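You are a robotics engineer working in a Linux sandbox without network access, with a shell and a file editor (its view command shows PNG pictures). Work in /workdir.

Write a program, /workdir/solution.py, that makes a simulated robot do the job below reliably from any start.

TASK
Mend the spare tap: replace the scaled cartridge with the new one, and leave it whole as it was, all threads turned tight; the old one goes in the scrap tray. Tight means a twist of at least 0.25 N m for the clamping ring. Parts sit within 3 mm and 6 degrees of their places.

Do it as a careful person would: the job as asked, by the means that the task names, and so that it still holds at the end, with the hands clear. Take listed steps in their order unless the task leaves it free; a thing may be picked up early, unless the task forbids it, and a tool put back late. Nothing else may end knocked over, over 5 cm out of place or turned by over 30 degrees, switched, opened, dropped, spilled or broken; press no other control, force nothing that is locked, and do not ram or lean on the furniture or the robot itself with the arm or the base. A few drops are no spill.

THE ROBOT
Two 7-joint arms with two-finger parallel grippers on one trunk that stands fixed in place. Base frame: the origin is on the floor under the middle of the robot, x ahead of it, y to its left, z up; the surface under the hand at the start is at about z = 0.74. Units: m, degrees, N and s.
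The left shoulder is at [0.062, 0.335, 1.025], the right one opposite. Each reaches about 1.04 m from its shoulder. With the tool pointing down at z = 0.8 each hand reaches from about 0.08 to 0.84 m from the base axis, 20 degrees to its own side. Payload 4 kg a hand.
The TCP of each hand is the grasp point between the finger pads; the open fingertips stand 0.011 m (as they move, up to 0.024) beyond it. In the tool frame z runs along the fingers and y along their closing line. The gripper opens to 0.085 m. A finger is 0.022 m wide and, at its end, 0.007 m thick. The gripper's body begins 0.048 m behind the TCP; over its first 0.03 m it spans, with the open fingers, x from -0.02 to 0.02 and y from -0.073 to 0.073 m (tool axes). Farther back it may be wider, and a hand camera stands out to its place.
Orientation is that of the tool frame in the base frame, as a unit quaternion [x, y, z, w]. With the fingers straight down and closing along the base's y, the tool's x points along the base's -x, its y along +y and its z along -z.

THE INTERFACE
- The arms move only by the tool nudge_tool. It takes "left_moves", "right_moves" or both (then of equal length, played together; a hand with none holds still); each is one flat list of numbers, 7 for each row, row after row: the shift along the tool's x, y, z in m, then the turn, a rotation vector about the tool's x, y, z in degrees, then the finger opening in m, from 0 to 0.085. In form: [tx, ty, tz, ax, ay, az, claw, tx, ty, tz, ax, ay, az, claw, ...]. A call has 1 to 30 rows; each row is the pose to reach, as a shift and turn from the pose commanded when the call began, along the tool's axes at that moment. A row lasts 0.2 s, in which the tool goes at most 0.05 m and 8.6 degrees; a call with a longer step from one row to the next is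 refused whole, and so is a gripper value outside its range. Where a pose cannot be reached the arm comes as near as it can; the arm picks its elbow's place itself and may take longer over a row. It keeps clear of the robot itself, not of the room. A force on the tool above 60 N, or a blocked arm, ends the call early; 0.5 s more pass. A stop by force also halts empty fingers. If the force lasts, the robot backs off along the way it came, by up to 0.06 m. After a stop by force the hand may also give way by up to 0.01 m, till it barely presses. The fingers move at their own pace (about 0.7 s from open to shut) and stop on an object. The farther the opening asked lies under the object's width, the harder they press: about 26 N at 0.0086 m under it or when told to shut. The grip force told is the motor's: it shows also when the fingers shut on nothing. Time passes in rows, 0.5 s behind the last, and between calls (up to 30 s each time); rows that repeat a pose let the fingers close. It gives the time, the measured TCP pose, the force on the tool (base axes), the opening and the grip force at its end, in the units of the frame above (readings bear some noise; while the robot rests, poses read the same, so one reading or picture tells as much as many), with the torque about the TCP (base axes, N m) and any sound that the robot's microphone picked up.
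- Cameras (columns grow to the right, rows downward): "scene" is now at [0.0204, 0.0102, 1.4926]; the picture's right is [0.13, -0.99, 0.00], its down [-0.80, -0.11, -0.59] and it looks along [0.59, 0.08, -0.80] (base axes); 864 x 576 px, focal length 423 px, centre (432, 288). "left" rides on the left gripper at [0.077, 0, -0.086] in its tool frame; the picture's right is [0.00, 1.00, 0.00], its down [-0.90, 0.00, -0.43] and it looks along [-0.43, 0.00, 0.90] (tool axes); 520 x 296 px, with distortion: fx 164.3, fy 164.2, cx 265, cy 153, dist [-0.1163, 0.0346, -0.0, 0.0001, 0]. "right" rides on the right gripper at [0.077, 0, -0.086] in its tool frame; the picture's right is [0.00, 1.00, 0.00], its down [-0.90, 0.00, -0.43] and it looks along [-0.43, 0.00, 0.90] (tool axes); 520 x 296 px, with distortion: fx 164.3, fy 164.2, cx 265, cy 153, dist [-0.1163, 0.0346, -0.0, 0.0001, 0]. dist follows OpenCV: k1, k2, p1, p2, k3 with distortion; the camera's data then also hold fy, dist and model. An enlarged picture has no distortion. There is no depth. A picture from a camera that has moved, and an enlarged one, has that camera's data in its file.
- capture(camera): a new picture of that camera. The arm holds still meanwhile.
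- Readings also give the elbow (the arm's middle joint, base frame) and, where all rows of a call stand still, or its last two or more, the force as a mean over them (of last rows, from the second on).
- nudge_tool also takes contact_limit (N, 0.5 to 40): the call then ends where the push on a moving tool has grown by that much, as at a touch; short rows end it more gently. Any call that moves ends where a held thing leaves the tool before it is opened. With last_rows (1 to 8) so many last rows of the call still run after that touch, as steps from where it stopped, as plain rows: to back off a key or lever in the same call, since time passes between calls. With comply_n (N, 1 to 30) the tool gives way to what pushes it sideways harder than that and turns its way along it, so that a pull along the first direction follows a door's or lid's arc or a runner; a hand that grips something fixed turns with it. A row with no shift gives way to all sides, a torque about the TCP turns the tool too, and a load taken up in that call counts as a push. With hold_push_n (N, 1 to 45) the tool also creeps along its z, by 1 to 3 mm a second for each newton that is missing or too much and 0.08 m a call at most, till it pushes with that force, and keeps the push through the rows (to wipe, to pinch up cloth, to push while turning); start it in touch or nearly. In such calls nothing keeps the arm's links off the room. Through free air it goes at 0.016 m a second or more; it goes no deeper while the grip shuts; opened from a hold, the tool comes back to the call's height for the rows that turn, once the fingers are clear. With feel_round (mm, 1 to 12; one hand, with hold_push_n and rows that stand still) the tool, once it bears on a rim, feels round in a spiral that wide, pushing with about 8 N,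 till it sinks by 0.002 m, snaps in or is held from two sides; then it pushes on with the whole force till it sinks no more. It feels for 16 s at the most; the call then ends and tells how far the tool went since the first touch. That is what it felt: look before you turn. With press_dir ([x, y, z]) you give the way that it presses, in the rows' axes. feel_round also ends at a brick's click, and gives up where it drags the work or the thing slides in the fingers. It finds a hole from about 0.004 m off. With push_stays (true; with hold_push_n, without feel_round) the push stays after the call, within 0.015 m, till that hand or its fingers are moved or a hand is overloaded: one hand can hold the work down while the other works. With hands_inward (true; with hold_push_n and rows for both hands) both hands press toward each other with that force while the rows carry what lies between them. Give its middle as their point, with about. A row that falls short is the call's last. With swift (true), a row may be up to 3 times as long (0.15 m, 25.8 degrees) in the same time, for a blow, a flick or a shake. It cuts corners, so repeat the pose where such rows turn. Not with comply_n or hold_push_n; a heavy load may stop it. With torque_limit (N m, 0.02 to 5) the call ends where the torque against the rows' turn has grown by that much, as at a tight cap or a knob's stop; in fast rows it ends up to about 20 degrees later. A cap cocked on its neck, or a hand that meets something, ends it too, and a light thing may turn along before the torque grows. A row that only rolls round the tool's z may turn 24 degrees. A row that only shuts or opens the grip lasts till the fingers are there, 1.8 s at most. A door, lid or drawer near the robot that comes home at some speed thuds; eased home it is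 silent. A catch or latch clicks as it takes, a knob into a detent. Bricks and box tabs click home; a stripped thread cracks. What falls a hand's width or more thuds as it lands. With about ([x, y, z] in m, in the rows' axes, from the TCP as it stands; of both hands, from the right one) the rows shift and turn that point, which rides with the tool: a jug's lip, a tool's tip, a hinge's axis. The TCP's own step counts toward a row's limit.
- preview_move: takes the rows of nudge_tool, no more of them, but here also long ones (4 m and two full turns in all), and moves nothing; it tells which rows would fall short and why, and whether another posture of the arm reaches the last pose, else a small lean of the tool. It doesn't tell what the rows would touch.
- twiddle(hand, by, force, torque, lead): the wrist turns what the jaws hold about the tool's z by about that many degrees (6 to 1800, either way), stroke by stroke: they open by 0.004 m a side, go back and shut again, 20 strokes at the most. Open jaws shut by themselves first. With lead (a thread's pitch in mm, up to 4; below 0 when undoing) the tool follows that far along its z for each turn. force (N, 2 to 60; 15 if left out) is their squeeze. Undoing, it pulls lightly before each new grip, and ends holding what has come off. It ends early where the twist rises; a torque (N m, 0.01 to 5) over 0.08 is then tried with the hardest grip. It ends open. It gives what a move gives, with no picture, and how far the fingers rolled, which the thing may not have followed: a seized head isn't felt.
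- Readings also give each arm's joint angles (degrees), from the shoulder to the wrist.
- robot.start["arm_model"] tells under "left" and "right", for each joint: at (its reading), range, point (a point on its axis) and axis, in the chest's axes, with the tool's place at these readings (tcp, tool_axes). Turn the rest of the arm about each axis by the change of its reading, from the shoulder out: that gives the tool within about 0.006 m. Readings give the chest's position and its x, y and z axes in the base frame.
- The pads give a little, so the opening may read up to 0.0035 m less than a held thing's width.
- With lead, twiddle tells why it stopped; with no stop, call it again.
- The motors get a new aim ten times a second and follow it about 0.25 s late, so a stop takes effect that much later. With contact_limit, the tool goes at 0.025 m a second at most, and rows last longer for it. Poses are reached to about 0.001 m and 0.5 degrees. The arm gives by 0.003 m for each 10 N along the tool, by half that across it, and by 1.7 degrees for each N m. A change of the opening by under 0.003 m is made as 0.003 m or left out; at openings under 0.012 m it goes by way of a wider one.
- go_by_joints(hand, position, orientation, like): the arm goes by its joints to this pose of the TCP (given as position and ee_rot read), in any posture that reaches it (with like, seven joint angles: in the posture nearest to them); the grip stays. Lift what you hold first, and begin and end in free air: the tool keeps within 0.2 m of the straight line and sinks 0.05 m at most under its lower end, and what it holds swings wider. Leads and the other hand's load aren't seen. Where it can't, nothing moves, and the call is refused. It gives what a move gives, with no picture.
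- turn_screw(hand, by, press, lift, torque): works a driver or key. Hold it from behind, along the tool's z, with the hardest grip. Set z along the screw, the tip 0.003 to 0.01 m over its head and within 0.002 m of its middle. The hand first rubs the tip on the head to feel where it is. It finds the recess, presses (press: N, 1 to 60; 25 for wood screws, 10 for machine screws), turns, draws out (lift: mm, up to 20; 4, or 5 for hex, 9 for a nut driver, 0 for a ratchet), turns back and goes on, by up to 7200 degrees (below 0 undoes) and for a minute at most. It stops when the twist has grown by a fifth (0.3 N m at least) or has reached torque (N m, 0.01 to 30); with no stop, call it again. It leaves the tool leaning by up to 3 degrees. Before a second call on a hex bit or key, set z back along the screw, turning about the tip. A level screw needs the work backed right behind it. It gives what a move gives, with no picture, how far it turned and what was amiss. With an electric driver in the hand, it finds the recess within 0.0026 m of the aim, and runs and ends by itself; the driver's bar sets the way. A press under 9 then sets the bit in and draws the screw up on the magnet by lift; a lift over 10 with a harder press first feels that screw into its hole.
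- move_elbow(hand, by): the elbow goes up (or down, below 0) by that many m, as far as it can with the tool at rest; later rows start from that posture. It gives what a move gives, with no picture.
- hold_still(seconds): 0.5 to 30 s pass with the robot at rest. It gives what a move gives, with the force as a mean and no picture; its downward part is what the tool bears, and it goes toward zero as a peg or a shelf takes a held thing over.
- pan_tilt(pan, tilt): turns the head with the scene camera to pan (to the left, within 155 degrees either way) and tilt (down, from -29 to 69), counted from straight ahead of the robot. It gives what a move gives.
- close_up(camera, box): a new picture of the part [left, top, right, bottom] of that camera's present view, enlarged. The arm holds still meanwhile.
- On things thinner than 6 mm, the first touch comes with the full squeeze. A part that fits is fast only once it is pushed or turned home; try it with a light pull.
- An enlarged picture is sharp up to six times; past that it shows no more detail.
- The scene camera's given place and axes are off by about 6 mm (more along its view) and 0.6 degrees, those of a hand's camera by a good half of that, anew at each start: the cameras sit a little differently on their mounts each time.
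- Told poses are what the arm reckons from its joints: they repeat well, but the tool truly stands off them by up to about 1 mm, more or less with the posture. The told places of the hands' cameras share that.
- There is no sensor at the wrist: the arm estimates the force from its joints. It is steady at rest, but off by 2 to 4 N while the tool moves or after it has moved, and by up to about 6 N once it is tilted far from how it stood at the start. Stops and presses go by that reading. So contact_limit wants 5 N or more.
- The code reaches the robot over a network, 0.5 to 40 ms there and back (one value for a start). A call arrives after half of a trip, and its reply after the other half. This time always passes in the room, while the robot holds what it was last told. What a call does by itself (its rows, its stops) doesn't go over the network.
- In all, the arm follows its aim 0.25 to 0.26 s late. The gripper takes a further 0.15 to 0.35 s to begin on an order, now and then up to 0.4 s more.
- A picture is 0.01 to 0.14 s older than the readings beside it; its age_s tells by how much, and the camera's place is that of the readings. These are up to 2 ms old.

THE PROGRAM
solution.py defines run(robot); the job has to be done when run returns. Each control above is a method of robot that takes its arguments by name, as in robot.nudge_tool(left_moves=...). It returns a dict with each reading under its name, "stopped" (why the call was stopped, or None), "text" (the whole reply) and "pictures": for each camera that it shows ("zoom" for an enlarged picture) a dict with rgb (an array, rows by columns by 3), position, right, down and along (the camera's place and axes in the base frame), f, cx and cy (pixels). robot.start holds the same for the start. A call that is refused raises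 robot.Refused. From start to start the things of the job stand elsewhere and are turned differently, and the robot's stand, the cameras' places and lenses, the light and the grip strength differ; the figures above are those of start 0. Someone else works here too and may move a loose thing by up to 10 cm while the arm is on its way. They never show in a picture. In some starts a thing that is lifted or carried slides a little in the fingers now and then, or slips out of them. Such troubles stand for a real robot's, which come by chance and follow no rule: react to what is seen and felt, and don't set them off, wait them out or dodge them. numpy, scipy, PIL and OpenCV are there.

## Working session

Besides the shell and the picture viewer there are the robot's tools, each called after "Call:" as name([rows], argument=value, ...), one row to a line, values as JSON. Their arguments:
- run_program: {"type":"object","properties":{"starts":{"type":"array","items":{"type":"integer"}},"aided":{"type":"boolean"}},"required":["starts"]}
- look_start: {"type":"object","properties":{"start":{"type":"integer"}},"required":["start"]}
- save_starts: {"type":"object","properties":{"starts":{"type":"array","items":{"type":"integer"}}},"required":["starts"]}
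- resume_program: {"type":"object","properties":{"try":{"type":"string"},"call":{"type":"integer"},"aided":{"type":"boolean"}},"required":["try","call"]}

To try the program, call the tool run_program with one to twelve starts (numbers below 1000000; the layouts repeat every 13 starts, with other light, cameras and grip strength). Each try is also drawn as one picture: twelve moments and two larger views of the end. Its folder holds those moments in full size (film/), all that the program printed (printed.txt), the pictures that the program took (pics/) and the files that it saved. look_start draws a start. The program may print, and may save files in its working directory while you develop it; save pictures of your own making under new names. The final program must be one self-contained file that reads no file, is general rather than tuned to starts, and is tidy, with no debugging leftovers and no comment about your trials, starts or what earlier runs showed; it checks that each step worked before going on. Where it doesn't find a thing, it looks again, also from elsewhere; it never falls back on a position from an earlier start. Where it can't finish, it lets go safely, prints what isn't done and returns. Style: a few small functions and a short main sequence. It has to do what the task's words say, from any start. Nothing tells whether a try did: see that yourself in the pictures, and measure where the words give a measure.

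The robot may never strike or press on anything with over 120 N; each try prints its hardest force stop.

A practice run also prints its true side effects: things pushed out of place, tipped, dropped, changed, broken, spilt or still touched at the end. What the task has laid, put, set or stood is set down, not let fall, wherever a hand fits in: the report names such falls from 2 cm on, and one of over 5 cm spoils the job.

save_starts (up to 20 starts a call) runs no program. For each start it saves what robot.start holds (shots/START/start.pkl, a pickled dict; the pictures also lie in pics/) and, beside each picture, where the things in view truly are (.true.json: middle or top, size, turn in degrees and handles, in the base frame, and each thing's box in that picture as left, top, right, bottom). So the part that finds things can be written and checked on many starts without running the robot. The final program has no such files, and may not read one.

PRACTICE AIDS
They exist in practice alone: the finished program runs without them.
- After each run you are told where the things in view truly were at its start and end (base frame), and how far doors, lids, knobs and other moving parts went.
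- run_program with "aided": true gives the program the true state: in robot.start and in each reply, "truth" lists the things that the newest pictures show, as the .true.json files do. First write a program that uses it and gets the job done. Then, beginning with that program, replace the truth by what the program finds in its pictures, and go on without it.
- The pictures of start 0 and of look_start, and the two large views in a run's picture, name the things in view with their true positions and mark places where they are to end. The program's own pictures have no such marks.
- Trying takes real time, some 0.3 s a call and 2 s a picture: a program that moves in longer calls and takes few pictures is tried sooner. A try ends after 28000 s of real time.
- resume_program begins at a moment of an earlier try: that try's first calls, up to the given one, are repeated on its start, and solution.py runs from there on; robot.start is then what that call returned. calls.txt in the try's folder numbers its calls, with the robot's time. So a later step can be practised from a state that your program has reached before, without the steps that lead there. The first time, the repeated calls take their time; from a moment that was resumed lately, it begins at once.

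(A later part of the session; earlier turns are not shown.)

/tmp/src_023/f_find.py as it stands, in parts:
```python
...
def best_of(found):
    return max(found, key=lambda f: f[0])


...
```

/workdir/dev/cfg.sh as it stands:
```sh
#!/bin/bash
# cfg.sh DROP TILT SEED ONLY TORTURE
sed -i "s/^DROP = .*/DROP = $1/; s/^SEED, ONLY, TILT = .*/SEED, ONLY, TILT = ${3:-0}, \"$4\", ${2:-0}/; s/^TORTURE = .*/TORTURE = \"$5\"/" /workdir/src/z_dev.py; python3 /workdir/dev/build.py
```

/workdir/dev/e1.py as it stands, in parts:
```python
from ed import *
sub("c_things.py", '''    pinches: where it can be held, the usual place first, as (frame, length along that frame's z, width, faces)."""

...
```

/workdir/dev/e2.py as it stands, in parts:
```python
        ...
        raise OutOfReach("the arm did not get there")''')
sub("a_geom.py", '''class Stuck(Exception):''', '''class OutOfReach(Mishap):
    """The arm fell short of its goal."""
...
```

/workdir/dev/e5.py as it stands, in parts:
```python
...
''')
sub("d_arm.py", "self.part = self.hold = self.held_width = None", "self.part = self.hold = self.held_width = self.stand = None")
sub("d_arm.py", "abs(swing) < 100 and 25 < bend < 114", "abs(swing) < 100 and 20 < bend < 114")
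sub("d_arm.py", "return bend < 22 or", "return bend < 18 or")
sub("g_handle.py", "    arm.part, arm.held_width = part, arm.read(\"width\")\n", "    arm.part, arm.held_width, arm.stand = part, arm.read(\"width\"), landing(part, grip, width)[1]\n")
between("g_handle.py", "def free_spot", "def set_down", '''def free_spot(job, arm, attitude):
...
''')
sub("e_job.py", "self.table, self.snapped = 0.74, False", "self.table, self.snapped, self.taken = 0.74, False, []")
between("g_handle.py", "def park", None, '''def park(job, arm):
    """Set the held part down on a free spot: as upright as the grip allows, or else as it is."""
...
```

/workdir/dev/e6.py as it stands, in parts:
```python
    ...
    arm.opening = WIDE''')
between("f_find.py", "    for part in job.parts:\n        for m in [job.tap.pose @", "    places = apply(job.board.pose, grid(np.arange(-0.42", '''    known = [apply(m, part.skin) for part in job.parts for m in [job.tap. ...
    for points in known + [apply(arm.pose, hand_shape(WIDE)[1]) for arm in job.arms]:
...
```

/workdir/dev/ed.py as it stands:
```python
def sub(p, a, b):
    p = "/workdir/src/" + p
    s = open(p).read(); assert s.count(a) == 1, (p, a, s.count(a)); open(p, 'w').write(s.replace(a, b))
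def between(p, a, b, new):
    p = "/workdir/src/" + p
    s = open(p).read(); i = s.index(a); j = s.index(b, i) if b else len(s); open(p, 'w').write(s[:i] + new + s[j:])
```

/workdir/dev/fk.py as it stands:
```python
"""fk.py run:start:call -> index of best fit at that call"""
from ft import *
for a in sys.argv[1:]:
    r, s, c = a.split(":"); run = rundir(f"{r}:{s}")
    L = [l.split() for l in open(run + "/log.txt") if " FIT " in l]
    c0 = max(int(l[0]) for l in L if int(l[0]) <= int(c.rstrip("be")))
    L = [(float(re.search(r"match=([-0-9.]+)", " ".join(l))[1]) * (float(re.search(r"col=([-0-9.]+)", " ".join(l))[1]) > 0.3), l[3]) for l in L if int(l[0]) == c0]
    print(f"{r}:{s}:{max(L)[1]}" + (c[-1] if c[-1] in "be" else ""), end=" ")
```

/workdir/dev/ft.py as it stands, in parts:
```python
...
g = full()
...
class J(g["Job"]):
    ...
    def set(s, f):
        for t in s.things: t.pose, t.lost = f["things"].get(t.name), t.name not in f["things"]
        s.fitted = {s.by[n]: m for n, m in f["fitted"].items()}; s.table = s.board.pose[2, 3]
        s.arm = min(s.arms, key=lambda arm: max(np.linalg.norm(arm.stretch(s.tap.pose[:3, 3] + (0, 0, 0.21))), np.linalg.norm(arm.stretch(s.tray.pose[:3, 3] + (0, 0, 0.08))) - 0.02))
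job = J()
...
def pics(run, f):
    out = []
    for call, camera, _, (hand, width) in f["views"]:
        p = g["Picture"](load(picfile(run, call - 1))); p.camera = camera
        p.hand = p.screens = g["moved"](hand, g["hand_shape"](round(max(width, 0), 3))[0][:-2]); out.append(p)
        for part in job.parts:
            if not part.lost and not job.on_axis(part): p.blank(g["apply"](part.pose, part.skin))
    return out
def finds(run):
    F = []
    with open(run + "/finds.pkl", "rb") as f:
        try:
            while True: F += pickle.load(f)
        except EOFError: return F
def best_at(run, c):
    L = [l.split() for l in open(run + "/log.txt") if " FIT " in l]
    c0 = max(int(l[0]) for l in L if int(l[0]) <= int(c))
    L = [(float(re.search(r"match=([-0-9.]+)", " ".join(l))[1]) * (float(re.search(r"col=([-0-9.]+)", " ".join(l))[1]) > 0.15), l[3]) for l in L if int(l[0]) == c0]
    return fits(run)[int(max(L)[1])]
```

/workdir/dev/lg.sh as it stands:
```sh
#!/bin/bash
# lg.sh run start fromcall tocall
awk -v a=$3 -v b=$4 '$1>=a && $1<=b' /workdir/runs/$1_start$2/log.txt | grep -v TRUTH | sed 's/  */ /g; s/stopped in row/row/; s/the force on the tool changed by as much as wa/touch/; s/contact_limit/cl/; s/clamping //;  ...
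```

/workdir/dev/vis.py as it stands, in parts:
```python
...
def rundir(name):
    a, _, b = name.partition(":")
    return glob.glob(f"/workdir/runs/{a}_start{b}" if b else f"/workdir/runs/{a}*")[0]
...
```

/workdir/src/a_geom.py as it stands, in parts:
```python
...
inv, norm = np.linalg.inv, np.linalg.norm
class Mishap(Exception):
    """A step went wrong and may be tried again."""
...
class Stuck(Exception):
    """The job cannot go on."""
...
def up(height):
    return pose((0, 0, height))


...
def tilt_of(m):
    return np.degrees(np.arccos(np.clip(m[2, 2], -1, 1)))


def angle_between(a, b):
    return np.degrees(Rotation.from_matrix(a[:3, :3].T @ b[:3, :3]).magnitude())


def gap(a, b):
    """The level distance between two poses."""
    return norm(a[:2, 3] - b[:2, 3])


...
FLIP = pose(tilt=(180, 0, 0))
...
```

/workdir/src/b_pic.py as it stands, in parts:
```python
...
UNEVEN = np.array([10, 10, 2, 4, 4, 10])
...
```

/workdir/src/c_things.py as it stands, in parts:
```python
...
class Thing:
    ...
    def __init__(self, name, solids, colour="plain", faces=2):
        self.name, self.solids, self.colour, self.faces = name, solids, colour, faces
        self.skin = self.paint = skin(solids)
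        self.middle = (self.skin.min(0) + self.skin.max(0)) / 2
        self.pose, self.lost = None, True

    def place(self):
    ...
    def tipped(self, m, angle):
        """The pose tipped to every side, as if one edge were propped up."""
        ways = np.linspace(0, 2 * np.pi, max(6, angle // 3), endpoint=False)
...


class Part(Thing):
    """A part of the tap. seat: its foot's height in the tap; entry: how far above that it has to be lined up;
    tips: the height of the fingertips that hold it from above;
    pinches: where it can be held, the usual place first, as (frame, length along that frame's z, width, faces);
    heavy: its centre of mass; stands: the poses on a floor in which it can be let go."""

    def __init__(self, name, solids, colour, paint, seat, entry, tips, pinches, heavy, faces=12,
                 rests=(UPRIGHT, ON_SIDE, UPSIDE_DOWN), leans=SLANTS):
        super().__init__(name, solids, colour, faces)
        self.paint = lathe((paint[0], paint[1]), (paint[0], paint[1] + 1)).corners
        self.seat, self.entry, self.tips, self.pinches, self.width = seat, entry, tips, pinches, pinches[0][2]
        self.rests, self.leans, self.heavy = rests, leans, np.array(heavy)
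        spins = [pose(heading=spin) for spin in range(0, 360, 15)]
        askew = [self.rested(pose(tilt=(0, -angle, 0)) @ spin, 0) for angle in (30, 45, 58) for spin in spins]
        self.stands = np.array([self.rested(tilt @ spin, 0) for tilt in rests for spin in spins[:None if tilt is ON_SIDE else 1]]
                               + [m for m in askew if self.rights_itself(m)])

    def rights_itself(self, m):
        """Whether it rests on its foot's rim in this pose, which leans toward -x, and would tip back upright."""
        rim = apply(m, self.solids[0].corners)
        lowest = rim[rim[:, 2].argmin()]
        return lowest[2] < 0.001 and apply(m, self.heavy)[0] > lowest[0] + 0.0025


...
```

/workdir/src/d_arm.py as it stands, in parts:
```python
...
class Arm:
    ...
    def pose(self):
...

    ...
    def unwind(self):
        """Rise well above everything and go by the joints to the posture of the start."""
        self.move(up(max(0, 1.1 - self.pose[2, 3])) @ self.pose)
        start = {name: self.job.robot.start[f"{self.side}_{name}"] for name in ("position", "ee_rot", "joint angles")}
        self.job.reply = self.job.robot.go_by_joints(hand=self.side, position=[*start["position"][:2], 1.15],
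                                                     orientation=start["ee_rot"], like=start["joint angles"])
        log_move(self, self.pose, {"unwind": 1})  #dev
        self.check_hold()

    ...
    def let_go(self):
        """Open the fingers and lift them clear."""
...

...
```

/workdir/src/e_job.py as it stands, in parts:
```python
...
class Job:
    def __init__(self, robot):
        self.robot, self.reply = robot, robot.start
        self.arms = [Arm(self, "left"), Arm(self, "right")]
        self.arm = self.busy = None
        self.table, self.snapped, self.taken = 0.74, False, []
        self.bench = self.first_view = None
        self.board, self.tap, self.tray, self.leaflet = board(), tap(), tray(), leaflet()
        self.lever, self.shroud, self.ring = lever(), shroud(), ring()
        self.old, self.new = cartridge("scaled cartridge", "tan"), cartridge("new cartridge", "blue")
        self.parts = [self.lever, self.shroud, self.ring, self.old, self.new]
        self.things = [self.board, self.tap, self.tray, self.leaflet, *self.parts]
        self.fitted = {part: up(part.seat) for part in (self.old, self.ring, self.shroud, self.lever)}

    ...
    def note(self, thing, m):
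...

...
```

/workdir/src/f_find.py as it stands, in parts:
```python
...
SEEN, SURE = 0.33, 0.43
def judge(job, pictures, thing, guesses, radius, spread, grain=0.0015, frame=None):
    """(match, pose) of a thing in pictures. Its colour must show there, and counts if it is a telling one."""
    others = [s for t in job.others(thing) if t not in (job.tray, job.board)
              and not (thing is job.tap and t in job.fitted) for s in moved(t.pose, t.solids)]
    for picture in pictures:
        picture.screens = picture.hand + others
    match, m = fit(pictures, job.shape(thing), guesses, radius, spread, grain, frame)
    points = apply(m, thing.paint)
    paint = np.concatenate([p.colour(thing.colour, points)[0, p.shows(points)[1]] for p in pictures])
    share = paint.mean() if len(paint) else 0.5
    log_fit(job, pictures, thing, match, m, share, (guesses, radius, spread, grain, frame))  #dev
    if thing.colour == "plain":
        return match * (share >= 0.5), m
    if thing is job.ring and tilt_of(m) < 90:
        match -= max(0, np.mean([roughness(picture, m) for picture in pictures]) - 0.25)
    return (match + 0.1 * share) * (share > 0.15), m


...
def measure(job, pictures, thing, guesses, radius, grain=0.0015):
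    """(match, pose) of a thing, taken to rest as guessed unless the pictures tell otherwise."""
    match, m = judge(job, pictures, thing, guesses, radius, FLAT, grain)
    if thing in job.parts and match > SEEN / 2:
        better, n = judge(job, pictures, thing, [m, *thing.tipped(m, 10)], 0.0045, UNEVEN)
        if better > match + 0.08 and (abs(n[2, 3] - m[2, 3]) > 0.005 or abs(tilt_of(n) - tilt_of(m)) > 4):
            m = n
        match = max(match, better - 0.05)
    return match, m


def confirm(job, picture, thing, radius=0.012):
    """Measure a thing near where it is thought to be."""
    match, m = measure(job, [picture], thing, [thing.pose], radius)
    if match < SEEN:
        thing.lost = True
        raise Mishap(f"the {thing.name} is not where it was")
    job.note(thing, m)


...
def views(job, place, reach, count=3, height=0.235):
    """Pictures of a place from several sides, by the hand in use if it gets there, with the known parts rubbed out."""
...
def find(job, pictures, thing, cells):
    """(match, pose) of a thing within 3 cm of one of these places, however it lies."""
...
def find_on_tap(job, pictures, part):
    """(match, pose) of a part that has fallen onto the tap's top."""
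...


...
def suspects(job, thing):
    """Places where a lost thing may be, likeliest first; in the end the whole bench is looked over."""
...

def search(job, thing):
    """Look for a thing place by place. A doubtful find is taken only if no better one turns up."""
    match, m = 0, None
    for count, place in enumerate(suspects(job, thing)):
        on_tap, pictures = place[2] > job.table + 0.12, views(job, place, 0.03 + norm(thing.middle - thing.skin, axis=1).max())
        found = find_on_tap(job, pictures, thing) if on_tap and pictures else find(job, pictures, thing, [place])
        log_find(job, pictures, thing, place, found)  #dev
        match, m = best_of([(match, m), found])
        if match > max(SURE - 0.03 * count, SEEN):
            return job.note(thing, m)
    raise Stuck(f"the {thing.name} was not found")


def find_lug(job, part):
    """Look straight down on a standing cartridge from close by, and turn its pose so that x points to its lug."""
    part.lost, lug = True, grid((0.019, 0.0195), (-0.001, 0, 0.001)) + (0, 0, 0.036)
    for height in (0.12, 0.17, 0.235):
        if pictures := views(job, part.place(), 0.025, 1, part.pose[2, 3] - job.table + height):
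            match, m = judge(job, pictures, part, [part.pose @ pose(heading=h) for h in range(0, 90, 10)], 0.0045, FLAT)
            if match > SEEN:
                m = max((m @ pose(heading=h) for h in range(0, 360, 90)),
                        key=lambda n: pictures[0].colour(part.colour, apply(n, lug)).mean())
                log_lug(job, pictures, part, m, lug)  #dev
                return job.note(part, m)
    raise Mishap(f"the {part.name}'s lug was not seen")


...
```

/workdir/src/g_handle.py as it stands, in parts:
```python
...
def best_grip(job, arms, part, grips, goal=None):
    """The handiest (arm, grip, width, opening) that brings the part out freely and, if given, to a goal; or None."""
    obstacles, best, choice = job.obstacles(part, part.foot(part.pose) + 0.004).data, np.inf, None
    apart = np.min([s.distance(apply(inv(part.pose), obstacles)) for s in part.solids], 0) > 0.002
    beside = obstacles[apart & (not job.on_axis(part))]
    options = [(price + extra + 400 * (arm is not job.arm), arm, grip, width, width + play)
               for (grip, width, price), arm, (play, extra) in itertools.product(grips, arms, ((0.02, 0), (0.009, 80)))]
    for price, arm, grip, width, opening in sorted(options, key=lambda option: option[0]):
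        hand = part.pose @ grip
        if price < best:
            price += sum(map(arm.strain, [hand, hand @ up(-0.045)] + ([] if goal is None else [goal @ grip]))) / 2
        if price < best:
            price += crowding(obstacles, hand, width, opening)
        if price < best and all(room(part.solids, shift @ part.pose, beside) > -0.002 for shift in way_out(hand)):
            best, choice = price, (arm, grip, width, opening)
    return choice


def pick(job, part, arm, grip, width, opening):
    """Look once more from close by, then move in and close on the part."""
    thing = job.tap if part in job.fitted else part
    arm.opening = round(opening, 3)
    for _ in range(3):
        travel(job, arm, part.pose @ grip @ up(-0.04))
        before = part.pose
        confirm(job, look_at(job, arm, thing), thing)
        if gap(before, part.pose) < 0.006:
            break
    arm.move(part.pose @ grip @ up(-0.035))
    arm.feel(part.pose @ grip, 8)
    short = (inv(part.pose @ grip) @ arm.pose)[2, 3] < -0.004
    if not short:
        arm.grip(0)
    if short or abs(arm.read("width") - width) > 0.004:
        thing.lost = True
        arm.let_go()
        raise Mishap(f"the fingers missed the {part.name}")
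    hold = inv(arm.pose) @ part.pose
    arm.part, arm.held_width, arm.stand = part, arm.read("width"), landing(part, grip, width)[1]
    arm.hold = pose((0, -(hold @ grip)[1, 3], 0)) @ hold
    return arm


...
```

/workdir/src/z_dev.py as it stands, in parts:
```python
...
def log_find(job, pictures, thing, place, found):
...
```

View /tmp/m.png

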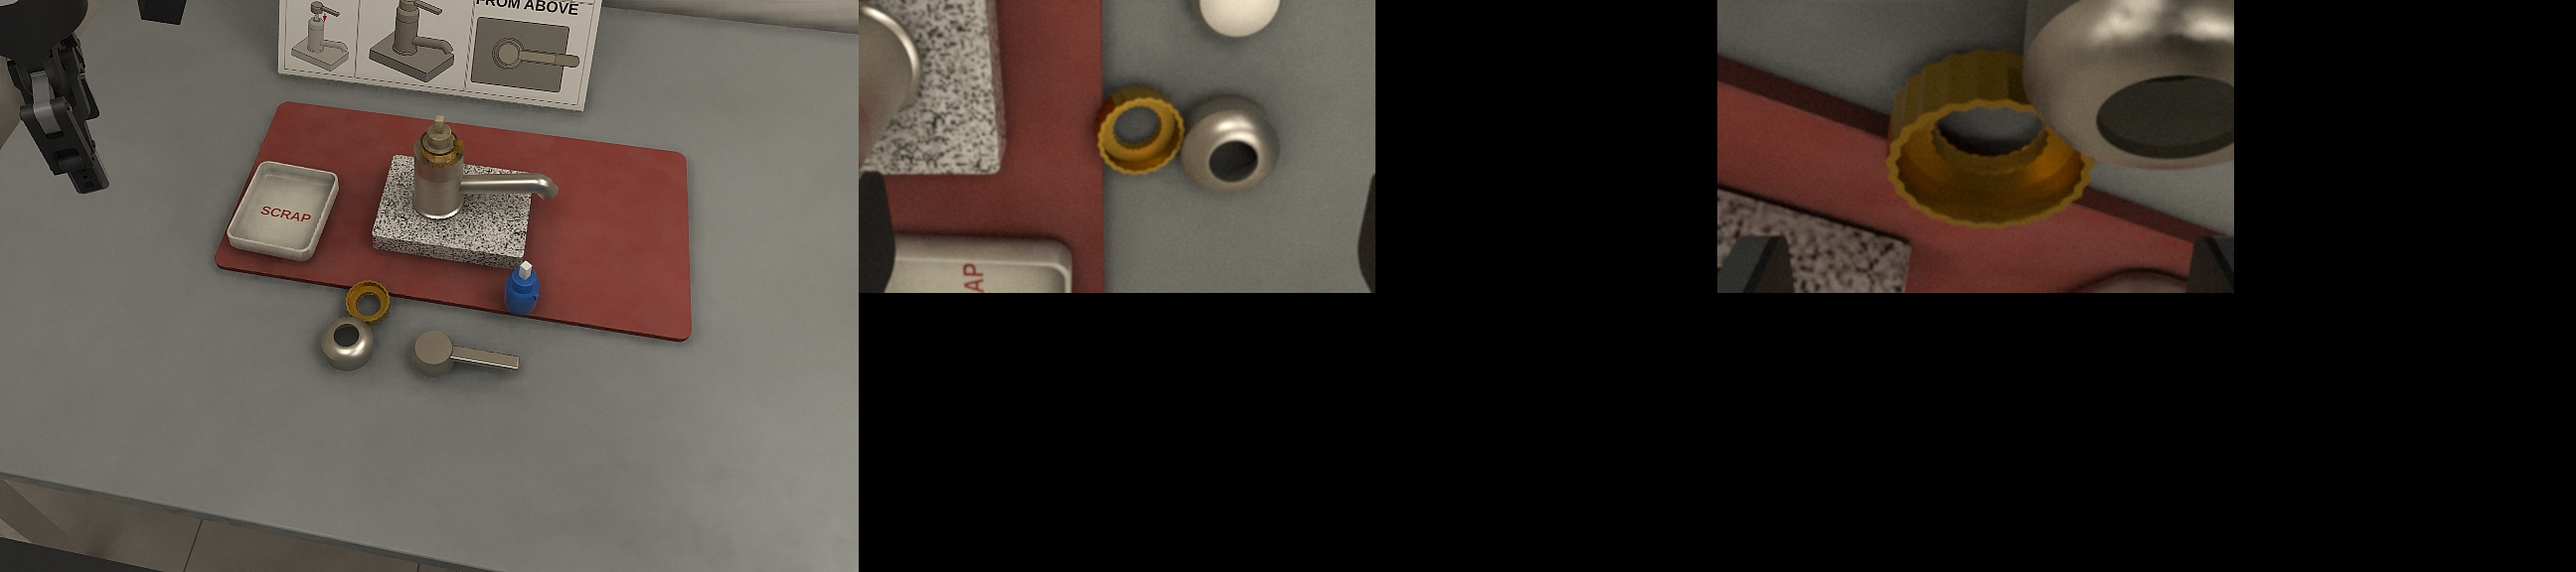

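```bash
cd /workdir/dev; W=230 ./lg.sh 026 48 341 505 | grep -E "FOUND|MISHAP|DROPPED|READY|set down|FAILED|touch|cl': (8|10)"; echo; W=260 ./lg.sh 026 51 55 70
```

```text
 341 665.1 DROPPED ring [0.585, 0.008, 0.783] yaw 2.0 tilt 180
 352 680.8 FOUND ring views 3 at [0.5824 0.0067 0.7897] match 0.62 [0.5854 0.0097 0.7822] tilt 180 TRUE [0.585, 0.008, 0.783] tilt 180
 357 697.3 l p=[0.5812 0.0068 0.801 ] h=-165.2 tilt=30.0 err=[-0.3 -0.2 -0.6] F=[0.4, -0.9, -0.1] Tz=0.2 w=0.0684 wr=97 q56=29,28 {'cl': 8} 
 359 701.9 l p=[0.5595 0.0007 0.8407] h=-165.4 tilt=30.0 err=[ 0.1 -0.4 0.2] F=[-0.5, 0.2, -1.9] Tz=-0.1 w=0.048 wr=97 q56=29,32 {'cl': 10} 
 362 710.8 l p=[ 0.4157 -0.1641 0.7683] h=-118.7 tilt=60.0 err=[ 0.7 -0.3 6.7] F=[0.1, -0.8, 3.4] Tz=0.15 w=0.048 wr=143 q56=-68,62 {'cl': 6} ['row 10 (left hand): touchs asked; the commanded ']
 362 710.8 set down ring high -0.0013
 375 736.3 FOUND ring views 3 at [ 0.401 -0.176 0.7547] match 0.49 [ 0.4069 -0.1783 0.7628] tilt 90 TRUE [0.404, -0.178, 0.764] tilt 90
 380 747.5 l p=[ 0.4061 -0.1748 0.7765] h=-119.7 tilt=0.4 err=[ 0.7 -0.7 1.1] F=[-1.2, -0.4, -0.3] Tz=-0.02 w=0.068 wr=67 q56=-3,56 {'cl': 8} 
 382 752.2 l p=[ 0.4059 -0.1753 0.8212] h=-119.7 tilt=0.3 err=[ 0.3 -0.2 0. ] F=[1.0, 0.0, -0.3] Tz=-0.03 w=0.0472 wr=67 q56=-4,61 {'cl': 10} 
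 385 759.8 l p=[ 0.4578 -0.1148 0.773 ] h=179.5 tilt=44.8 err=[ 0.6 -0.4 8.4] F=[-1.0, 0.1, -0.2] Tz=0.13 w=0.0472 wr=46 q56=69,26 {'cl': 6} ['row 10 (left hand): touchs asked; the commanded ']
 385 759.8 set down ring high 0.0004
 398 781.4 FOUND ring views 3 at [ 0.4536 -0.1044 0.7547] match 0.60 [ 0.4657 -0.1137 0.7472] tilt 180 TRUE [0.466, -0.116, 0.747] tilt 180
 403 791.7 l p=[ 0.4609 -0.1174 0.7669] h=-163.8 tilt=30.2 err=[ 0.5 -0.5 0.3] F=[-0.9, -1.5, 1.2] Tz=0.16 w=0.0684 wr=80 q56=27,39 {'cl': 8} 
 405 796.5 l p=[ 0.4381 -0.1237 0.8058] h=-163.9 tilt=30.2 err=[-0.9 0. 0.4] F=[-0.1, 0.3, -1.1] Tz=-0.05 w=0.048 wr=81 q56=26,44 {'cl': 10} 
 408 805.4 l p=[ 0.4154 -0.1638 0.7693] h=-120.4 tilt=60.3 err=[0.4 0. 8.3] F=[0.9, -1.0, 2.3] Tz=0.09 w=0.048 wr=141 q56=-63,60 {'cl': 6} ['row 10 (left hand): touchs asked; the commanded ']
 408 805.4 set down ring high 0.0003
 421 831.2 FOUND ring views 3 at [ 0.401 -0.176 0.7547] match 0.47 [ 0.4041 -0.178 0.7628] tilt 90 TRUE [0.401, -0.178, 0.764] tilt 90
 426 842.5 l p=[ 0.4034 -0.1734 0.7736] h=-119.7 tilt=0.2 err=[ 0.2 -0. -1.8] F=[0.1, 0.3, 1.0] Tz=0.27 w=0.068 wr=63 q56=2,56 {'cl': 8} 
 428 847.3 l p=[ 0.4038 -0.1733 0.819 ] h=-119.7 tilt=0.5 err=[ 0. -0.3 -0.9] F=[-1.2, -0.8, -2.4] Tz=-0.14 w=0.0472 wr=64 q56=0,60 {'cl': 10} 
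 431 854.5 l p=[ 0.4588 -0.1146 0.7734] h=179.5 tilt=44.9 err=[-0.2 -0.2 8.8] F=[-1.2, -0.4, 0.3] Tz=0.06 w=0.0472 wr=46 q56=68,24 {'cl': 6} ['row 10 (left hand): touchs asked; the commanded ']
 431 854.5 set down ring high 0.0008
 444 878.5 FOUND ring views 3 at [ 0.4496 -0.1083 0.7547] match 0.58 [ 0.462 -0.1135 0.7502] tilt 173 TRUE [0.463, -0.115, 0.747] tilt 180
 449 890.5 l p=[ 0.4586 -0.1176 0.7666] h=-150.0 tilt=30.1 err=[ 0.9 0.1 -0.8] F=[0.0, -1.5, 0.1] Tz=0.18 w=0.0684 wr=74 q56=20,51 {'cl': 8} 
 451 895.2 l p=[ 0.4379 -0.1289 0.8061] h=-150.1 tilt=30.1 err=[-0.9 -0.3 0.9] F=[0.4, -0.4, -1.4] Tz=-0.05 w=0.0476 wr=74 q56=20,56 {'cl': 10} 
 454 903.8 l p=[ 0.415 -0.1645 0.7693] h=-119.5 tilt=59.9 err=[0.5 0.1 9. ] F=[1.2, -1.7, 3.0] Tz=-0.18 w=0.0476 wr=142 q56=-67,62 {'cl': 6} ['row 10 (left hand): touchs asked; the commanded ']
 454 903.8 set down ring high 0.0010
 467 930.5 FOUND ring views 3 at [ 0.421 -0.1881 0.7547] match 0.49 [ 0.4246 -0.1899 0.7628] tilt 90 TRUE [0.422, -0.191, 0.764] tilt 90
 472 942.2 l p=[ 0.4247 -0.1857 0.7756] h=-118.2 tilt=0.2 err=[-0. 0.8 0.2] F=[-0.8, -0.5, -0.1] Tz=0.12 w=0.068 wr=67 q56=-5,60 {'cl': 8} 
 474 946.9 l p=[ 0.4247 -0.186 0.8211] h=-118.2 tilt=0.2 err=[-0.1 -0.1 0.2] F=[-0.9, -0.1, -0.7] Tz=-0.09 w=0.0472 wr=66 q56=-5,66 {'cl': 10} 
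 477 955.0 l p=[ 0.4586 -0.1144 0.7736] h=-179.8 tilt=45.3 err=[0.1 0. 8.1] F=[-0.8, -2.2, 0.3] Tz=0.24 w=0.0472 wr=39 q56=81,38 {'cl': 6} ['row 10 (left hand): touchs asked; the commanded ']
 477 955.0 set down ring high 0.0001
 490 978.9 FOUND ring views 3 at [ 0.4536 -0.1084 0.7547] match 0.58 [ 0.4626 -0.1146 0.7505] tilt 173 TRUE [0.464, -0.116, 0.747] tilt 180
 495 991.5 l p=[ 0.4575 -0.1189 0.7673] h=-150.5 tilt=30.3 err=[-0.7 0.3 -0.2] F=[-1.9, -0.4, 0.3] Tz=0.06 w=0.0684 wr=64 q56=36,55 {'cl': 8} 
 497 996.1 l p=[ 0.4379 -0.1309 0.8065] h=-150.5 tilt=30.3 err=[ 0.2 -0.5 0.3] F=[-0.5, 1.1, -1.4] Tz=-0.14 w=0.0476 wr=65 q56=35,60 {'cl': 10} 
 500 1005.5 l p=[ 0.4151 -0.1345 0.7705] h=-119.5 tilt=60.1 err=[-0.1 -0.7 8.7] F=[2.0, -0.7, 1.6] Tz=-0.14 w=0.0476 wr=144 q56=-63,61 {'cl': 6} ['row 10 (left hand): touchs asked; the commanded ']
 500 1005.5 set down ring high 0.0007
 503 1007.5 FAILED ring: the clamping ring could not be stood up; true [0.428, -0.164, 0.764] yaw 151.0 tilt 90

 55 104.2 r p=[ 0.6932 -0.0898 0.9561] h=90.4 tilt=0.2 err=[0.2 0.3 0.3] F=[-1.6, 0.3, -0.2] Tz=0.08 w=0.0644 wr=-75 q56=-19,96 
 57 105.2 FIT 15 tap match=0.61 col=1.00 p=[ 0.6928 -0.0896 0.7482] h=-89.5 tilt=0.0 TRUE [0.693, -0.123, 0.812] yaw 0.0 tilt 0 err=[0.1 0.4 0.2]
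 58 106.3 r p=[ 0.692 -0.0895 0.9503] h=90.4 tilt=0.0 err=[-0.8 0.1 -0.5] F=[-1.8, 0.1, 0.2] Tz=0.07 w=0.0644 wr=-75 q56=-19,95 
 59 108.7 r p=[ 0.6931 -0.0902 0.9157] h=91.0 tilt=0.1 err=[ 0.3 -0.6 -0.1] F=[-1.1, 0.4, -0.7] Tz=0.04 w=0.0644 wr=-77 q56=-20,89 {'cl': 8} 
 60 110.5 r p=[ 0.6929 -0.0902 0.916 ] h=90.8 tilt=0.2 err= F=[-1.6, 0.2, -0.4] Tz=-0.02 w=0.044 wr=-77 q56=-20,89 
 61 111.8 r p=[ 0.6936 -0.0902 0.9362] h=90.8 tilt=0.0 err=[0.7 0. 0.2] F=[-2.4, 0.7, -1.2] Tz=0.0 w=0.044 wr=-76 q56=-20,93 ['heard: pop']
 62 113.8 r p=[ 0.6969 -0.0488 0.9557] h=88.4 tilt=0.3 err=[ -6.3 -41.3 -1.3] F=[-1.1, -1.0, -1.8] Tz=0.16 w=0.044 wr=-65 q56=-26,108 ['right hand out of reach, approached as far as the arm can: row 5 (row 5: joint 4 at its end (1 is at']
 63 115.0 r p=[ 0.6964 -0.0446 0.9554] h=88.2 tilt=0.6 err=[ -6.8 -37.1 -1.6] F=[-2.0, -0.6, -0.8] Tz=0.06 w=0.044 wr=-65 q56=-26,108 ['right hand out of reach, approached as far as the arm can: row 1 (row 1: joint 4 at its end (1 is at']
 64 116.1 r p=[ 0.6956 -0.0446 0.9647] h=88.4 tilt=0.9 err=[ -0.8 0. -135.3] F=[-1.4, -1.1, -2.3] Tz=-0.01 w=0.044 wr=-64 q56=-26,109 ['right hand out of reach, approached as far as the arm can: row 1 (row 1: joint 4 at its end (1 is at']
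 64 116.1 MISHAP it found no way there; nothing moved
 65 117.8 r p=[ 0.6937 -0.0887 0.957 ] h=88.4 tilt=0.3 err=[-1.3 -0.5 -0. ] F=[-1.1, 0.5, 0.1] Tz=0.05 w=0.044 wr=-73 q56=-24,98 
 67 120.4 r p=[ 0.6536 -0.1257 0.9569] h=88.4 tilt=6.8 err= F=[-1.0, 1.1, 0.2] Tz=0.08 w=0.064 wr=-80 q56=-24,96 
 68 124.8 r p=[ 0.3595 -0.3295 1.0842] h=60.1 tilt=0.4 err=[-0.5 0.5 -0.8] F=[-1.4, 0.2, -0.4] Tz=-0.03 w=0.064 wr=-58 q56=2,80 
 69 124.8 DROPPED lever [0.573, -0.142, 0.76] yaw -66.0 tilt 90
 70 124.8 CHANGE [ 0.5731 -0.111 0.7552] 0.52
```

```bash
cd /workdir/dev; W=200 ./lg.sh 026 48 375 379 | grep FIT; OMP_NUM_THREADS=1 python3 vw.py $(OMP_NUM_THREADS=1 python3 fk.py 026:48:375 026:48:375b 026:48:379 026:48:379b 026:48:425 026:48:425b  026:48:471 026:48:471b)
```

```text
 375 736.3 FIT 125 ring match=0.14 col=0.39 p=[ 0.4016 -0.1735 0.7397] h=0.5 tilt=0.0 TRUE [0.404, -0.178, 0.764] yaw -30.0 tilt 90 err=[ -2.4 4.5 -16.8]
 375 736.3 FIT 126 ring match=0.39 col=1.00 p=[ 0.4031 -0.1848 0.7628] h=-120.8 tilt=90.0 TRUE [0.404, -0.178, 0.764] yaw -30.0 tilt 90 err=[ 2.9 -0.3 -1.2]
 375 736.3 FIT 127 ring match=0.43 col=1.00 p=[ 0.4018 -0.1842 0.7625] h=143.6 tilt=91.0 TRUE [0.404, -0.178, 0.764] yaw -30.0 tilt 90 err=[ 1.7 0.2 -1.6]
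 375 736.3 FIT 128 ring match=0.16 col=0.38 p=[ 0.4014 -0.173 0.7547] h=-178.5 tilt=180.0 TRUE [0.404, -0.178, 0.764] yaw -30.0 tilt 90 err=[ -2.6 5. -16.8]
 375 736.3 FIT 129 ring match=0.21 col=0.38 p=[ 0.4006 -0.1734 0.7589] h=178.8 tilt=169.8 TRUE [0.404, -0.178, 0.764] yaw -30.0 tilt 90 err=[ -2.4 5.4 -12.4]
 378 744.1 FIT 130 ring match=0.38 col=0.93 p=[ 0.4 -0.1836 0.7628] h=-119.7 tilt=90.0 TRUE [0.404, -0.178, 0.764] yaw -30.0 tilt 90 err=[-0.3 0.9 -1.2]
 378 744.1 FIT 131 ring match=0.55 col=0.95 p=[ 0.3999 -0.1844 0.764 ] h=-30.5 tilt=89.9 TRUE [0.404, -0.178, 0.764] yaw -30.0 tilt 90 err=[-0.4 0.1 0. ]
```

View /tmp/m.png

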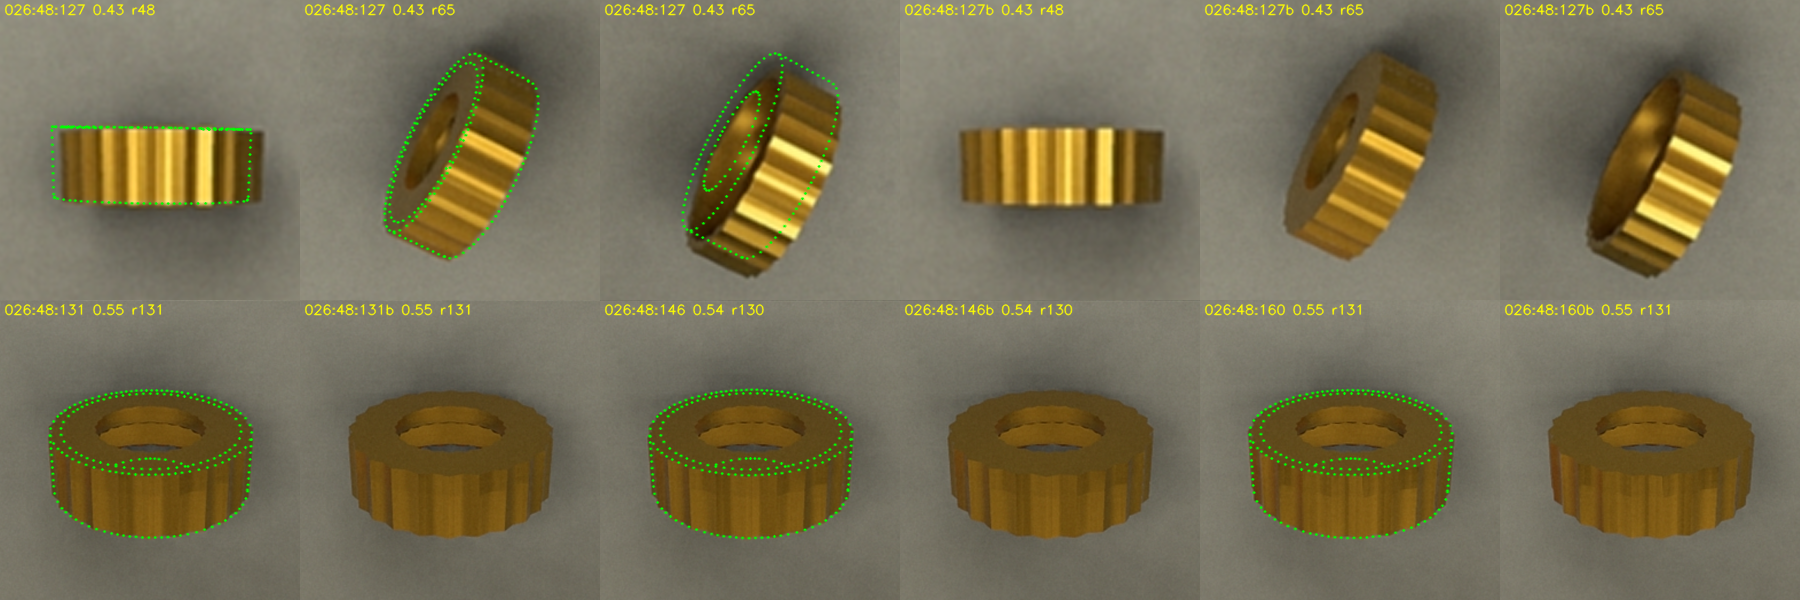

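```bash
cd /workdir/dev; python3 - <<'EOF'
from ed import *
sub("a_geom.py", '''def gap(a, b):''', '''def axis_angle(a, b):
    """The angle between two poses' z axes."""
    return tilt_of(inv(a) @ b)


def gap(a, b):''')
sub("c_things.py", '''        self.pose, self.lost = None, True
''', '''        self.pose, self.lost, self.finds = None, True, []
''')
sub("c_things.py", '''

class Part(Thing):''', '''
    def lookalikes(self, m):
        """The pose, and others that it may be taken for: overturned, or tipped over a step."""
        overturned = m @ pose(self.middle) @ FLIP @ pose(-self.middle)
        return [m, overturned, *self.tipped(m, 10), *self.tipped(up(-0.008) @ m, 10)]


class Part(Thing):''')
sub("f_find.py", "if thing is job.ring and tilt_of(m) < 90:", "if thing is job.ring and tilt_of(m) < 75:")
sub("f_find.py", '''        better, n = judge(job, pictures, thing, [m, *thing.tipped(m, 10)], 0.0045, UNEVEN)
        if better > match + 0.08 and (abs(n[2, 3] - m[2, 3]) > 0.005 or abs(tilt_of(n) - tilt_of(m)) > 4):
''', '''        better, n = judge(job, pictures, thing, thing.lookalikes(m), 0.0045, UNEVEN)
        if better > match + 0.08 and (abs(n[2, 3] - m[2, 3]) > 0.005 or axis_angle(m, n) > 4):
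''')
between("f_find.py", "def search(job, thing):", "def find_lug", '''def search(job, thing):
    """Look for a thing place by place. A doubtful find is taken only if no better one turns up,
    and one that was made before has led nowhere, so it counts for less."""
    best = 0, None
    for count, place in enumerate(suspects(job, thing)):
        on_tap, pictures = place[2] > job.table + 0.12, views(job, place, 0.03 + norm(thing.middle - thing.skin, axis=1).max())
        match, m = find_on_tap(job, pictures, thing) if on_tap and pictures else find(job, pictures, thing, [place])
        log_find(job, pictures, thing, place, (match, m))  #dev
        best = best_of([best, (match and match - 0.06 * sum(gap(m, old) < 0.015 for old in thing.finds), m)])
        if best[0] > max(SURE - 0.03 * count, SEEN):
            thing.finds.append(best[1])
            return job.note(thing, best[1])
    raise Stuck(f"the {thing.name} was not found")


''')
sub("e_job.py", "self.table, self.snapped, self.taken = 0.74, False, []", "self.table, self.snapped = 0.74, False\n        self.taken, self.missed = [], []")
sub("d_arm.py", '''        self.job.reply = self.job.robot.go_by_joints(hand=self.side, position=[*start["position"][:2], 1.15],
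                                                     orientation=start["ee_rot"], like=start["joint angles"])
''', '''        with contextlib.suppress(self.job.robot.Refused):
            self.job.reply = self.job.robot.go_by_joints(hand=self.side, position=[*start["position"][:2], 1.15],
                                                         orientation=start["ee_rot"], like=start["joint angles"])
''')
sub("g_handle.py", '''            price += sum(map(arm.strain, [hand, hand @ up(-0.045)] + ([] if goal is None else [goal @ grip]))) / 2
''', '''            price += sum(map(arm.strain, [hand, hand @ up(-0.045)] + ([] if goal is None else [goal @ grip]))) / 2
            price += 300 * sum(gap(hand, m) < 0.03 and angle_between(hand, m) < 35 for m in job.missed)
''')
sub("g_handle.py", '''        if gap(before, part.pose) < 0.006:
            break
''', '''        if axis_angle(before, part.pose) > 6:
            raise Mishap(f"the {part.name} lies otherwise than it seemed")
        if gap(before, part.pose) < 0.006:
            break
''')
sub("g_handle.py", '''        thing.lost = True
        arm.let_go()
''', '''        thing.lost = True
        job.missed.append(arm.pose)
        arm.let_go()
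''')
EOF
python3 build.py; cat > t5.py <<'EOF'
"""re-run find / measure for a logged call"""
from ft import *
for a in sys.argv[1:]:
    r,s,c=a.split(":"); run=rundir(f"{r}:{s}")
    F=[f for f in finds(run) if f["call"]==int(c)]
    if F:
        f=F[0]; job.set(f); t=job.by[f["name"]]; t.lost=True; t0=time.time()
        match,m=g["find"](job,pics(run,f),t,[f["place"]])
    else:
        f=best_at(run,c); job.set(f); t=job.by[f["name"]]; t0=time.time(); P=pics(run,{**f}) if 0 else None
        t.lost=True; P=pics(run,f); match,m=g["measure"](job,P,t,[t.pose],0.012)
    print(a,f["name"],"%.2f"%match,g["apply"](m,t.middle),"axis",m[:3,2].round(2),"tilt %.0f"%g["tilt_of"](m),"TRUE",f["truth"]["centre"],f["truth"].get("yaw"),f["truth"].get("tilt"),"%.1fs"%(time.time()-t0))
EOF
OMP_NUM_THREADS=1 python3 t5.py 026:48:375 026:48:378 026:48:421 026:48:424 026:48:467 026:48:470 026:48:444 026:49:445 026:49:449 026:49:469 026:49:493 026:49:539 026:41:357 026:41:353 026:49:113
```

```text
1635 lines
026:48:375 clamping ring 0.49 [ 0.4069 -0.1783  0.7628] axis [0.51 0.86 0.  ] tilt 90 TRUE [0.404, -0.178, 0.764] -30.0 90 3.1s
026:48:378 clamping ring 0.66 [ 0.4037 -0.1775  0.7634] axis [-0.5  -0.87 -0.  ] tilt 90 TRUE [0.404, -0.178, 0.764] -30.0 90 0.4s
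026:48:421 clamping ring 0.47 [ 0.4041 -0.178   0.7628] axis [0.51 0.86 0.  ] tilt 90 TRUE [0.401, -0.178, 0.764] -30.0 90 3.0s
026:48:424 clamping ring 0.68 [ 0.4016 -0.1769  0.7636] axis [-0.5  -0.87 -0.  ] tilt 90 TRUE [0.401, -0.178, 0.764] -30.0 90 0.4s
026:48:467 clamping ring 0.50 [ 0.4246 -0.1899  0.7628] axis [0.48 0.88 0.  ] tilt 90 TRUE [0.422, -0.191, 0.764] -28.0 90 2.7s
026:48:470 clamping ring 0.82 [ 0.4229 -0.1898  0.7635] axis [-0.48 -0.88 -0.  ] tilt 90 TRUE [0.422, -0.191, 0.764] -28.0 90 0.4s
026:48:444 clamping ring 0.53 [ 0.4621 -0.1135  0.7472] axis [ 0. -0. -1.] tilt 180 TRUE [0.463, -0.115, 0.747] -44.0 180 2.8s
026:49:445 clamping ring 0.51 [0.4588 0.1647 0.7517] axis [ 0.14  0.04 -0.99] tilt 172 TRUE [0.459, 0.163, 0.752] 28.0 169 11.9s
026:49:449 clamping ring 0.69 [0.4613 0.1613 0.7501] axis [ 0.21 -0.05 -0.98] tilt 168 TRUE [0.459, 0.163, 0.752] 28.0 169 0.4s
026:49:469 clamping ring 0.50 [0.4634 0.1631 0.7553] axis [ 0. -0. -1.] tilt 180 TRUE [0.462, 0.162, 0.752] 27.0 168 12.1s
026:49:493 clamping ring 0.52 [0.4627 0.1637 0.7525] axis [ 0.15 -0.06 -0.99] tilt 171 TRUE [0.462, 0.162, 0.752] 27.0 168 12.6s
026:49:539 clamping ring 0.64 [0.4678 0.161  0.7514] axis [ 0.19  0.05 -0.98] tilt 169 TRUE [0.466, 0.161, 0.753] 26.0 167 0.5s
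026:41:357 clamping ring 0.70 [ 0.4595 -0.182   0.747 ] axis [0. 0. 1.] tilt 0 TRUE [0.46, -0.182, 0.747] 33.0 0 0.5s
026:41:353 clamping ring 0.90 [ 0.4594 -0.1821  0.747 ] axis [0. 0. 1.] tilt 0 TRUE [0.46, -0.182, 0.747] 33.0 0 3.8s
026:49:113 lever 0.40 [0.4978 0.1016 0.7616] axis [-0.51  0.13  0.85] tilt 32 TRUE [0.495, 0.103, 0.766] -120.0 35 36.2s
```

```bash
cd /workdir/dev; ./cfg.sh 0 0 0 "" ""; rm -rf /tmp/src_027; cp -r ../src /tmp/src_027; df -h /workdir | tail -1; du -sh ../runs
```

```text
1635 lines
/dev/vda        252G  3.7G   78G   5% /
2.2G	../runs
```

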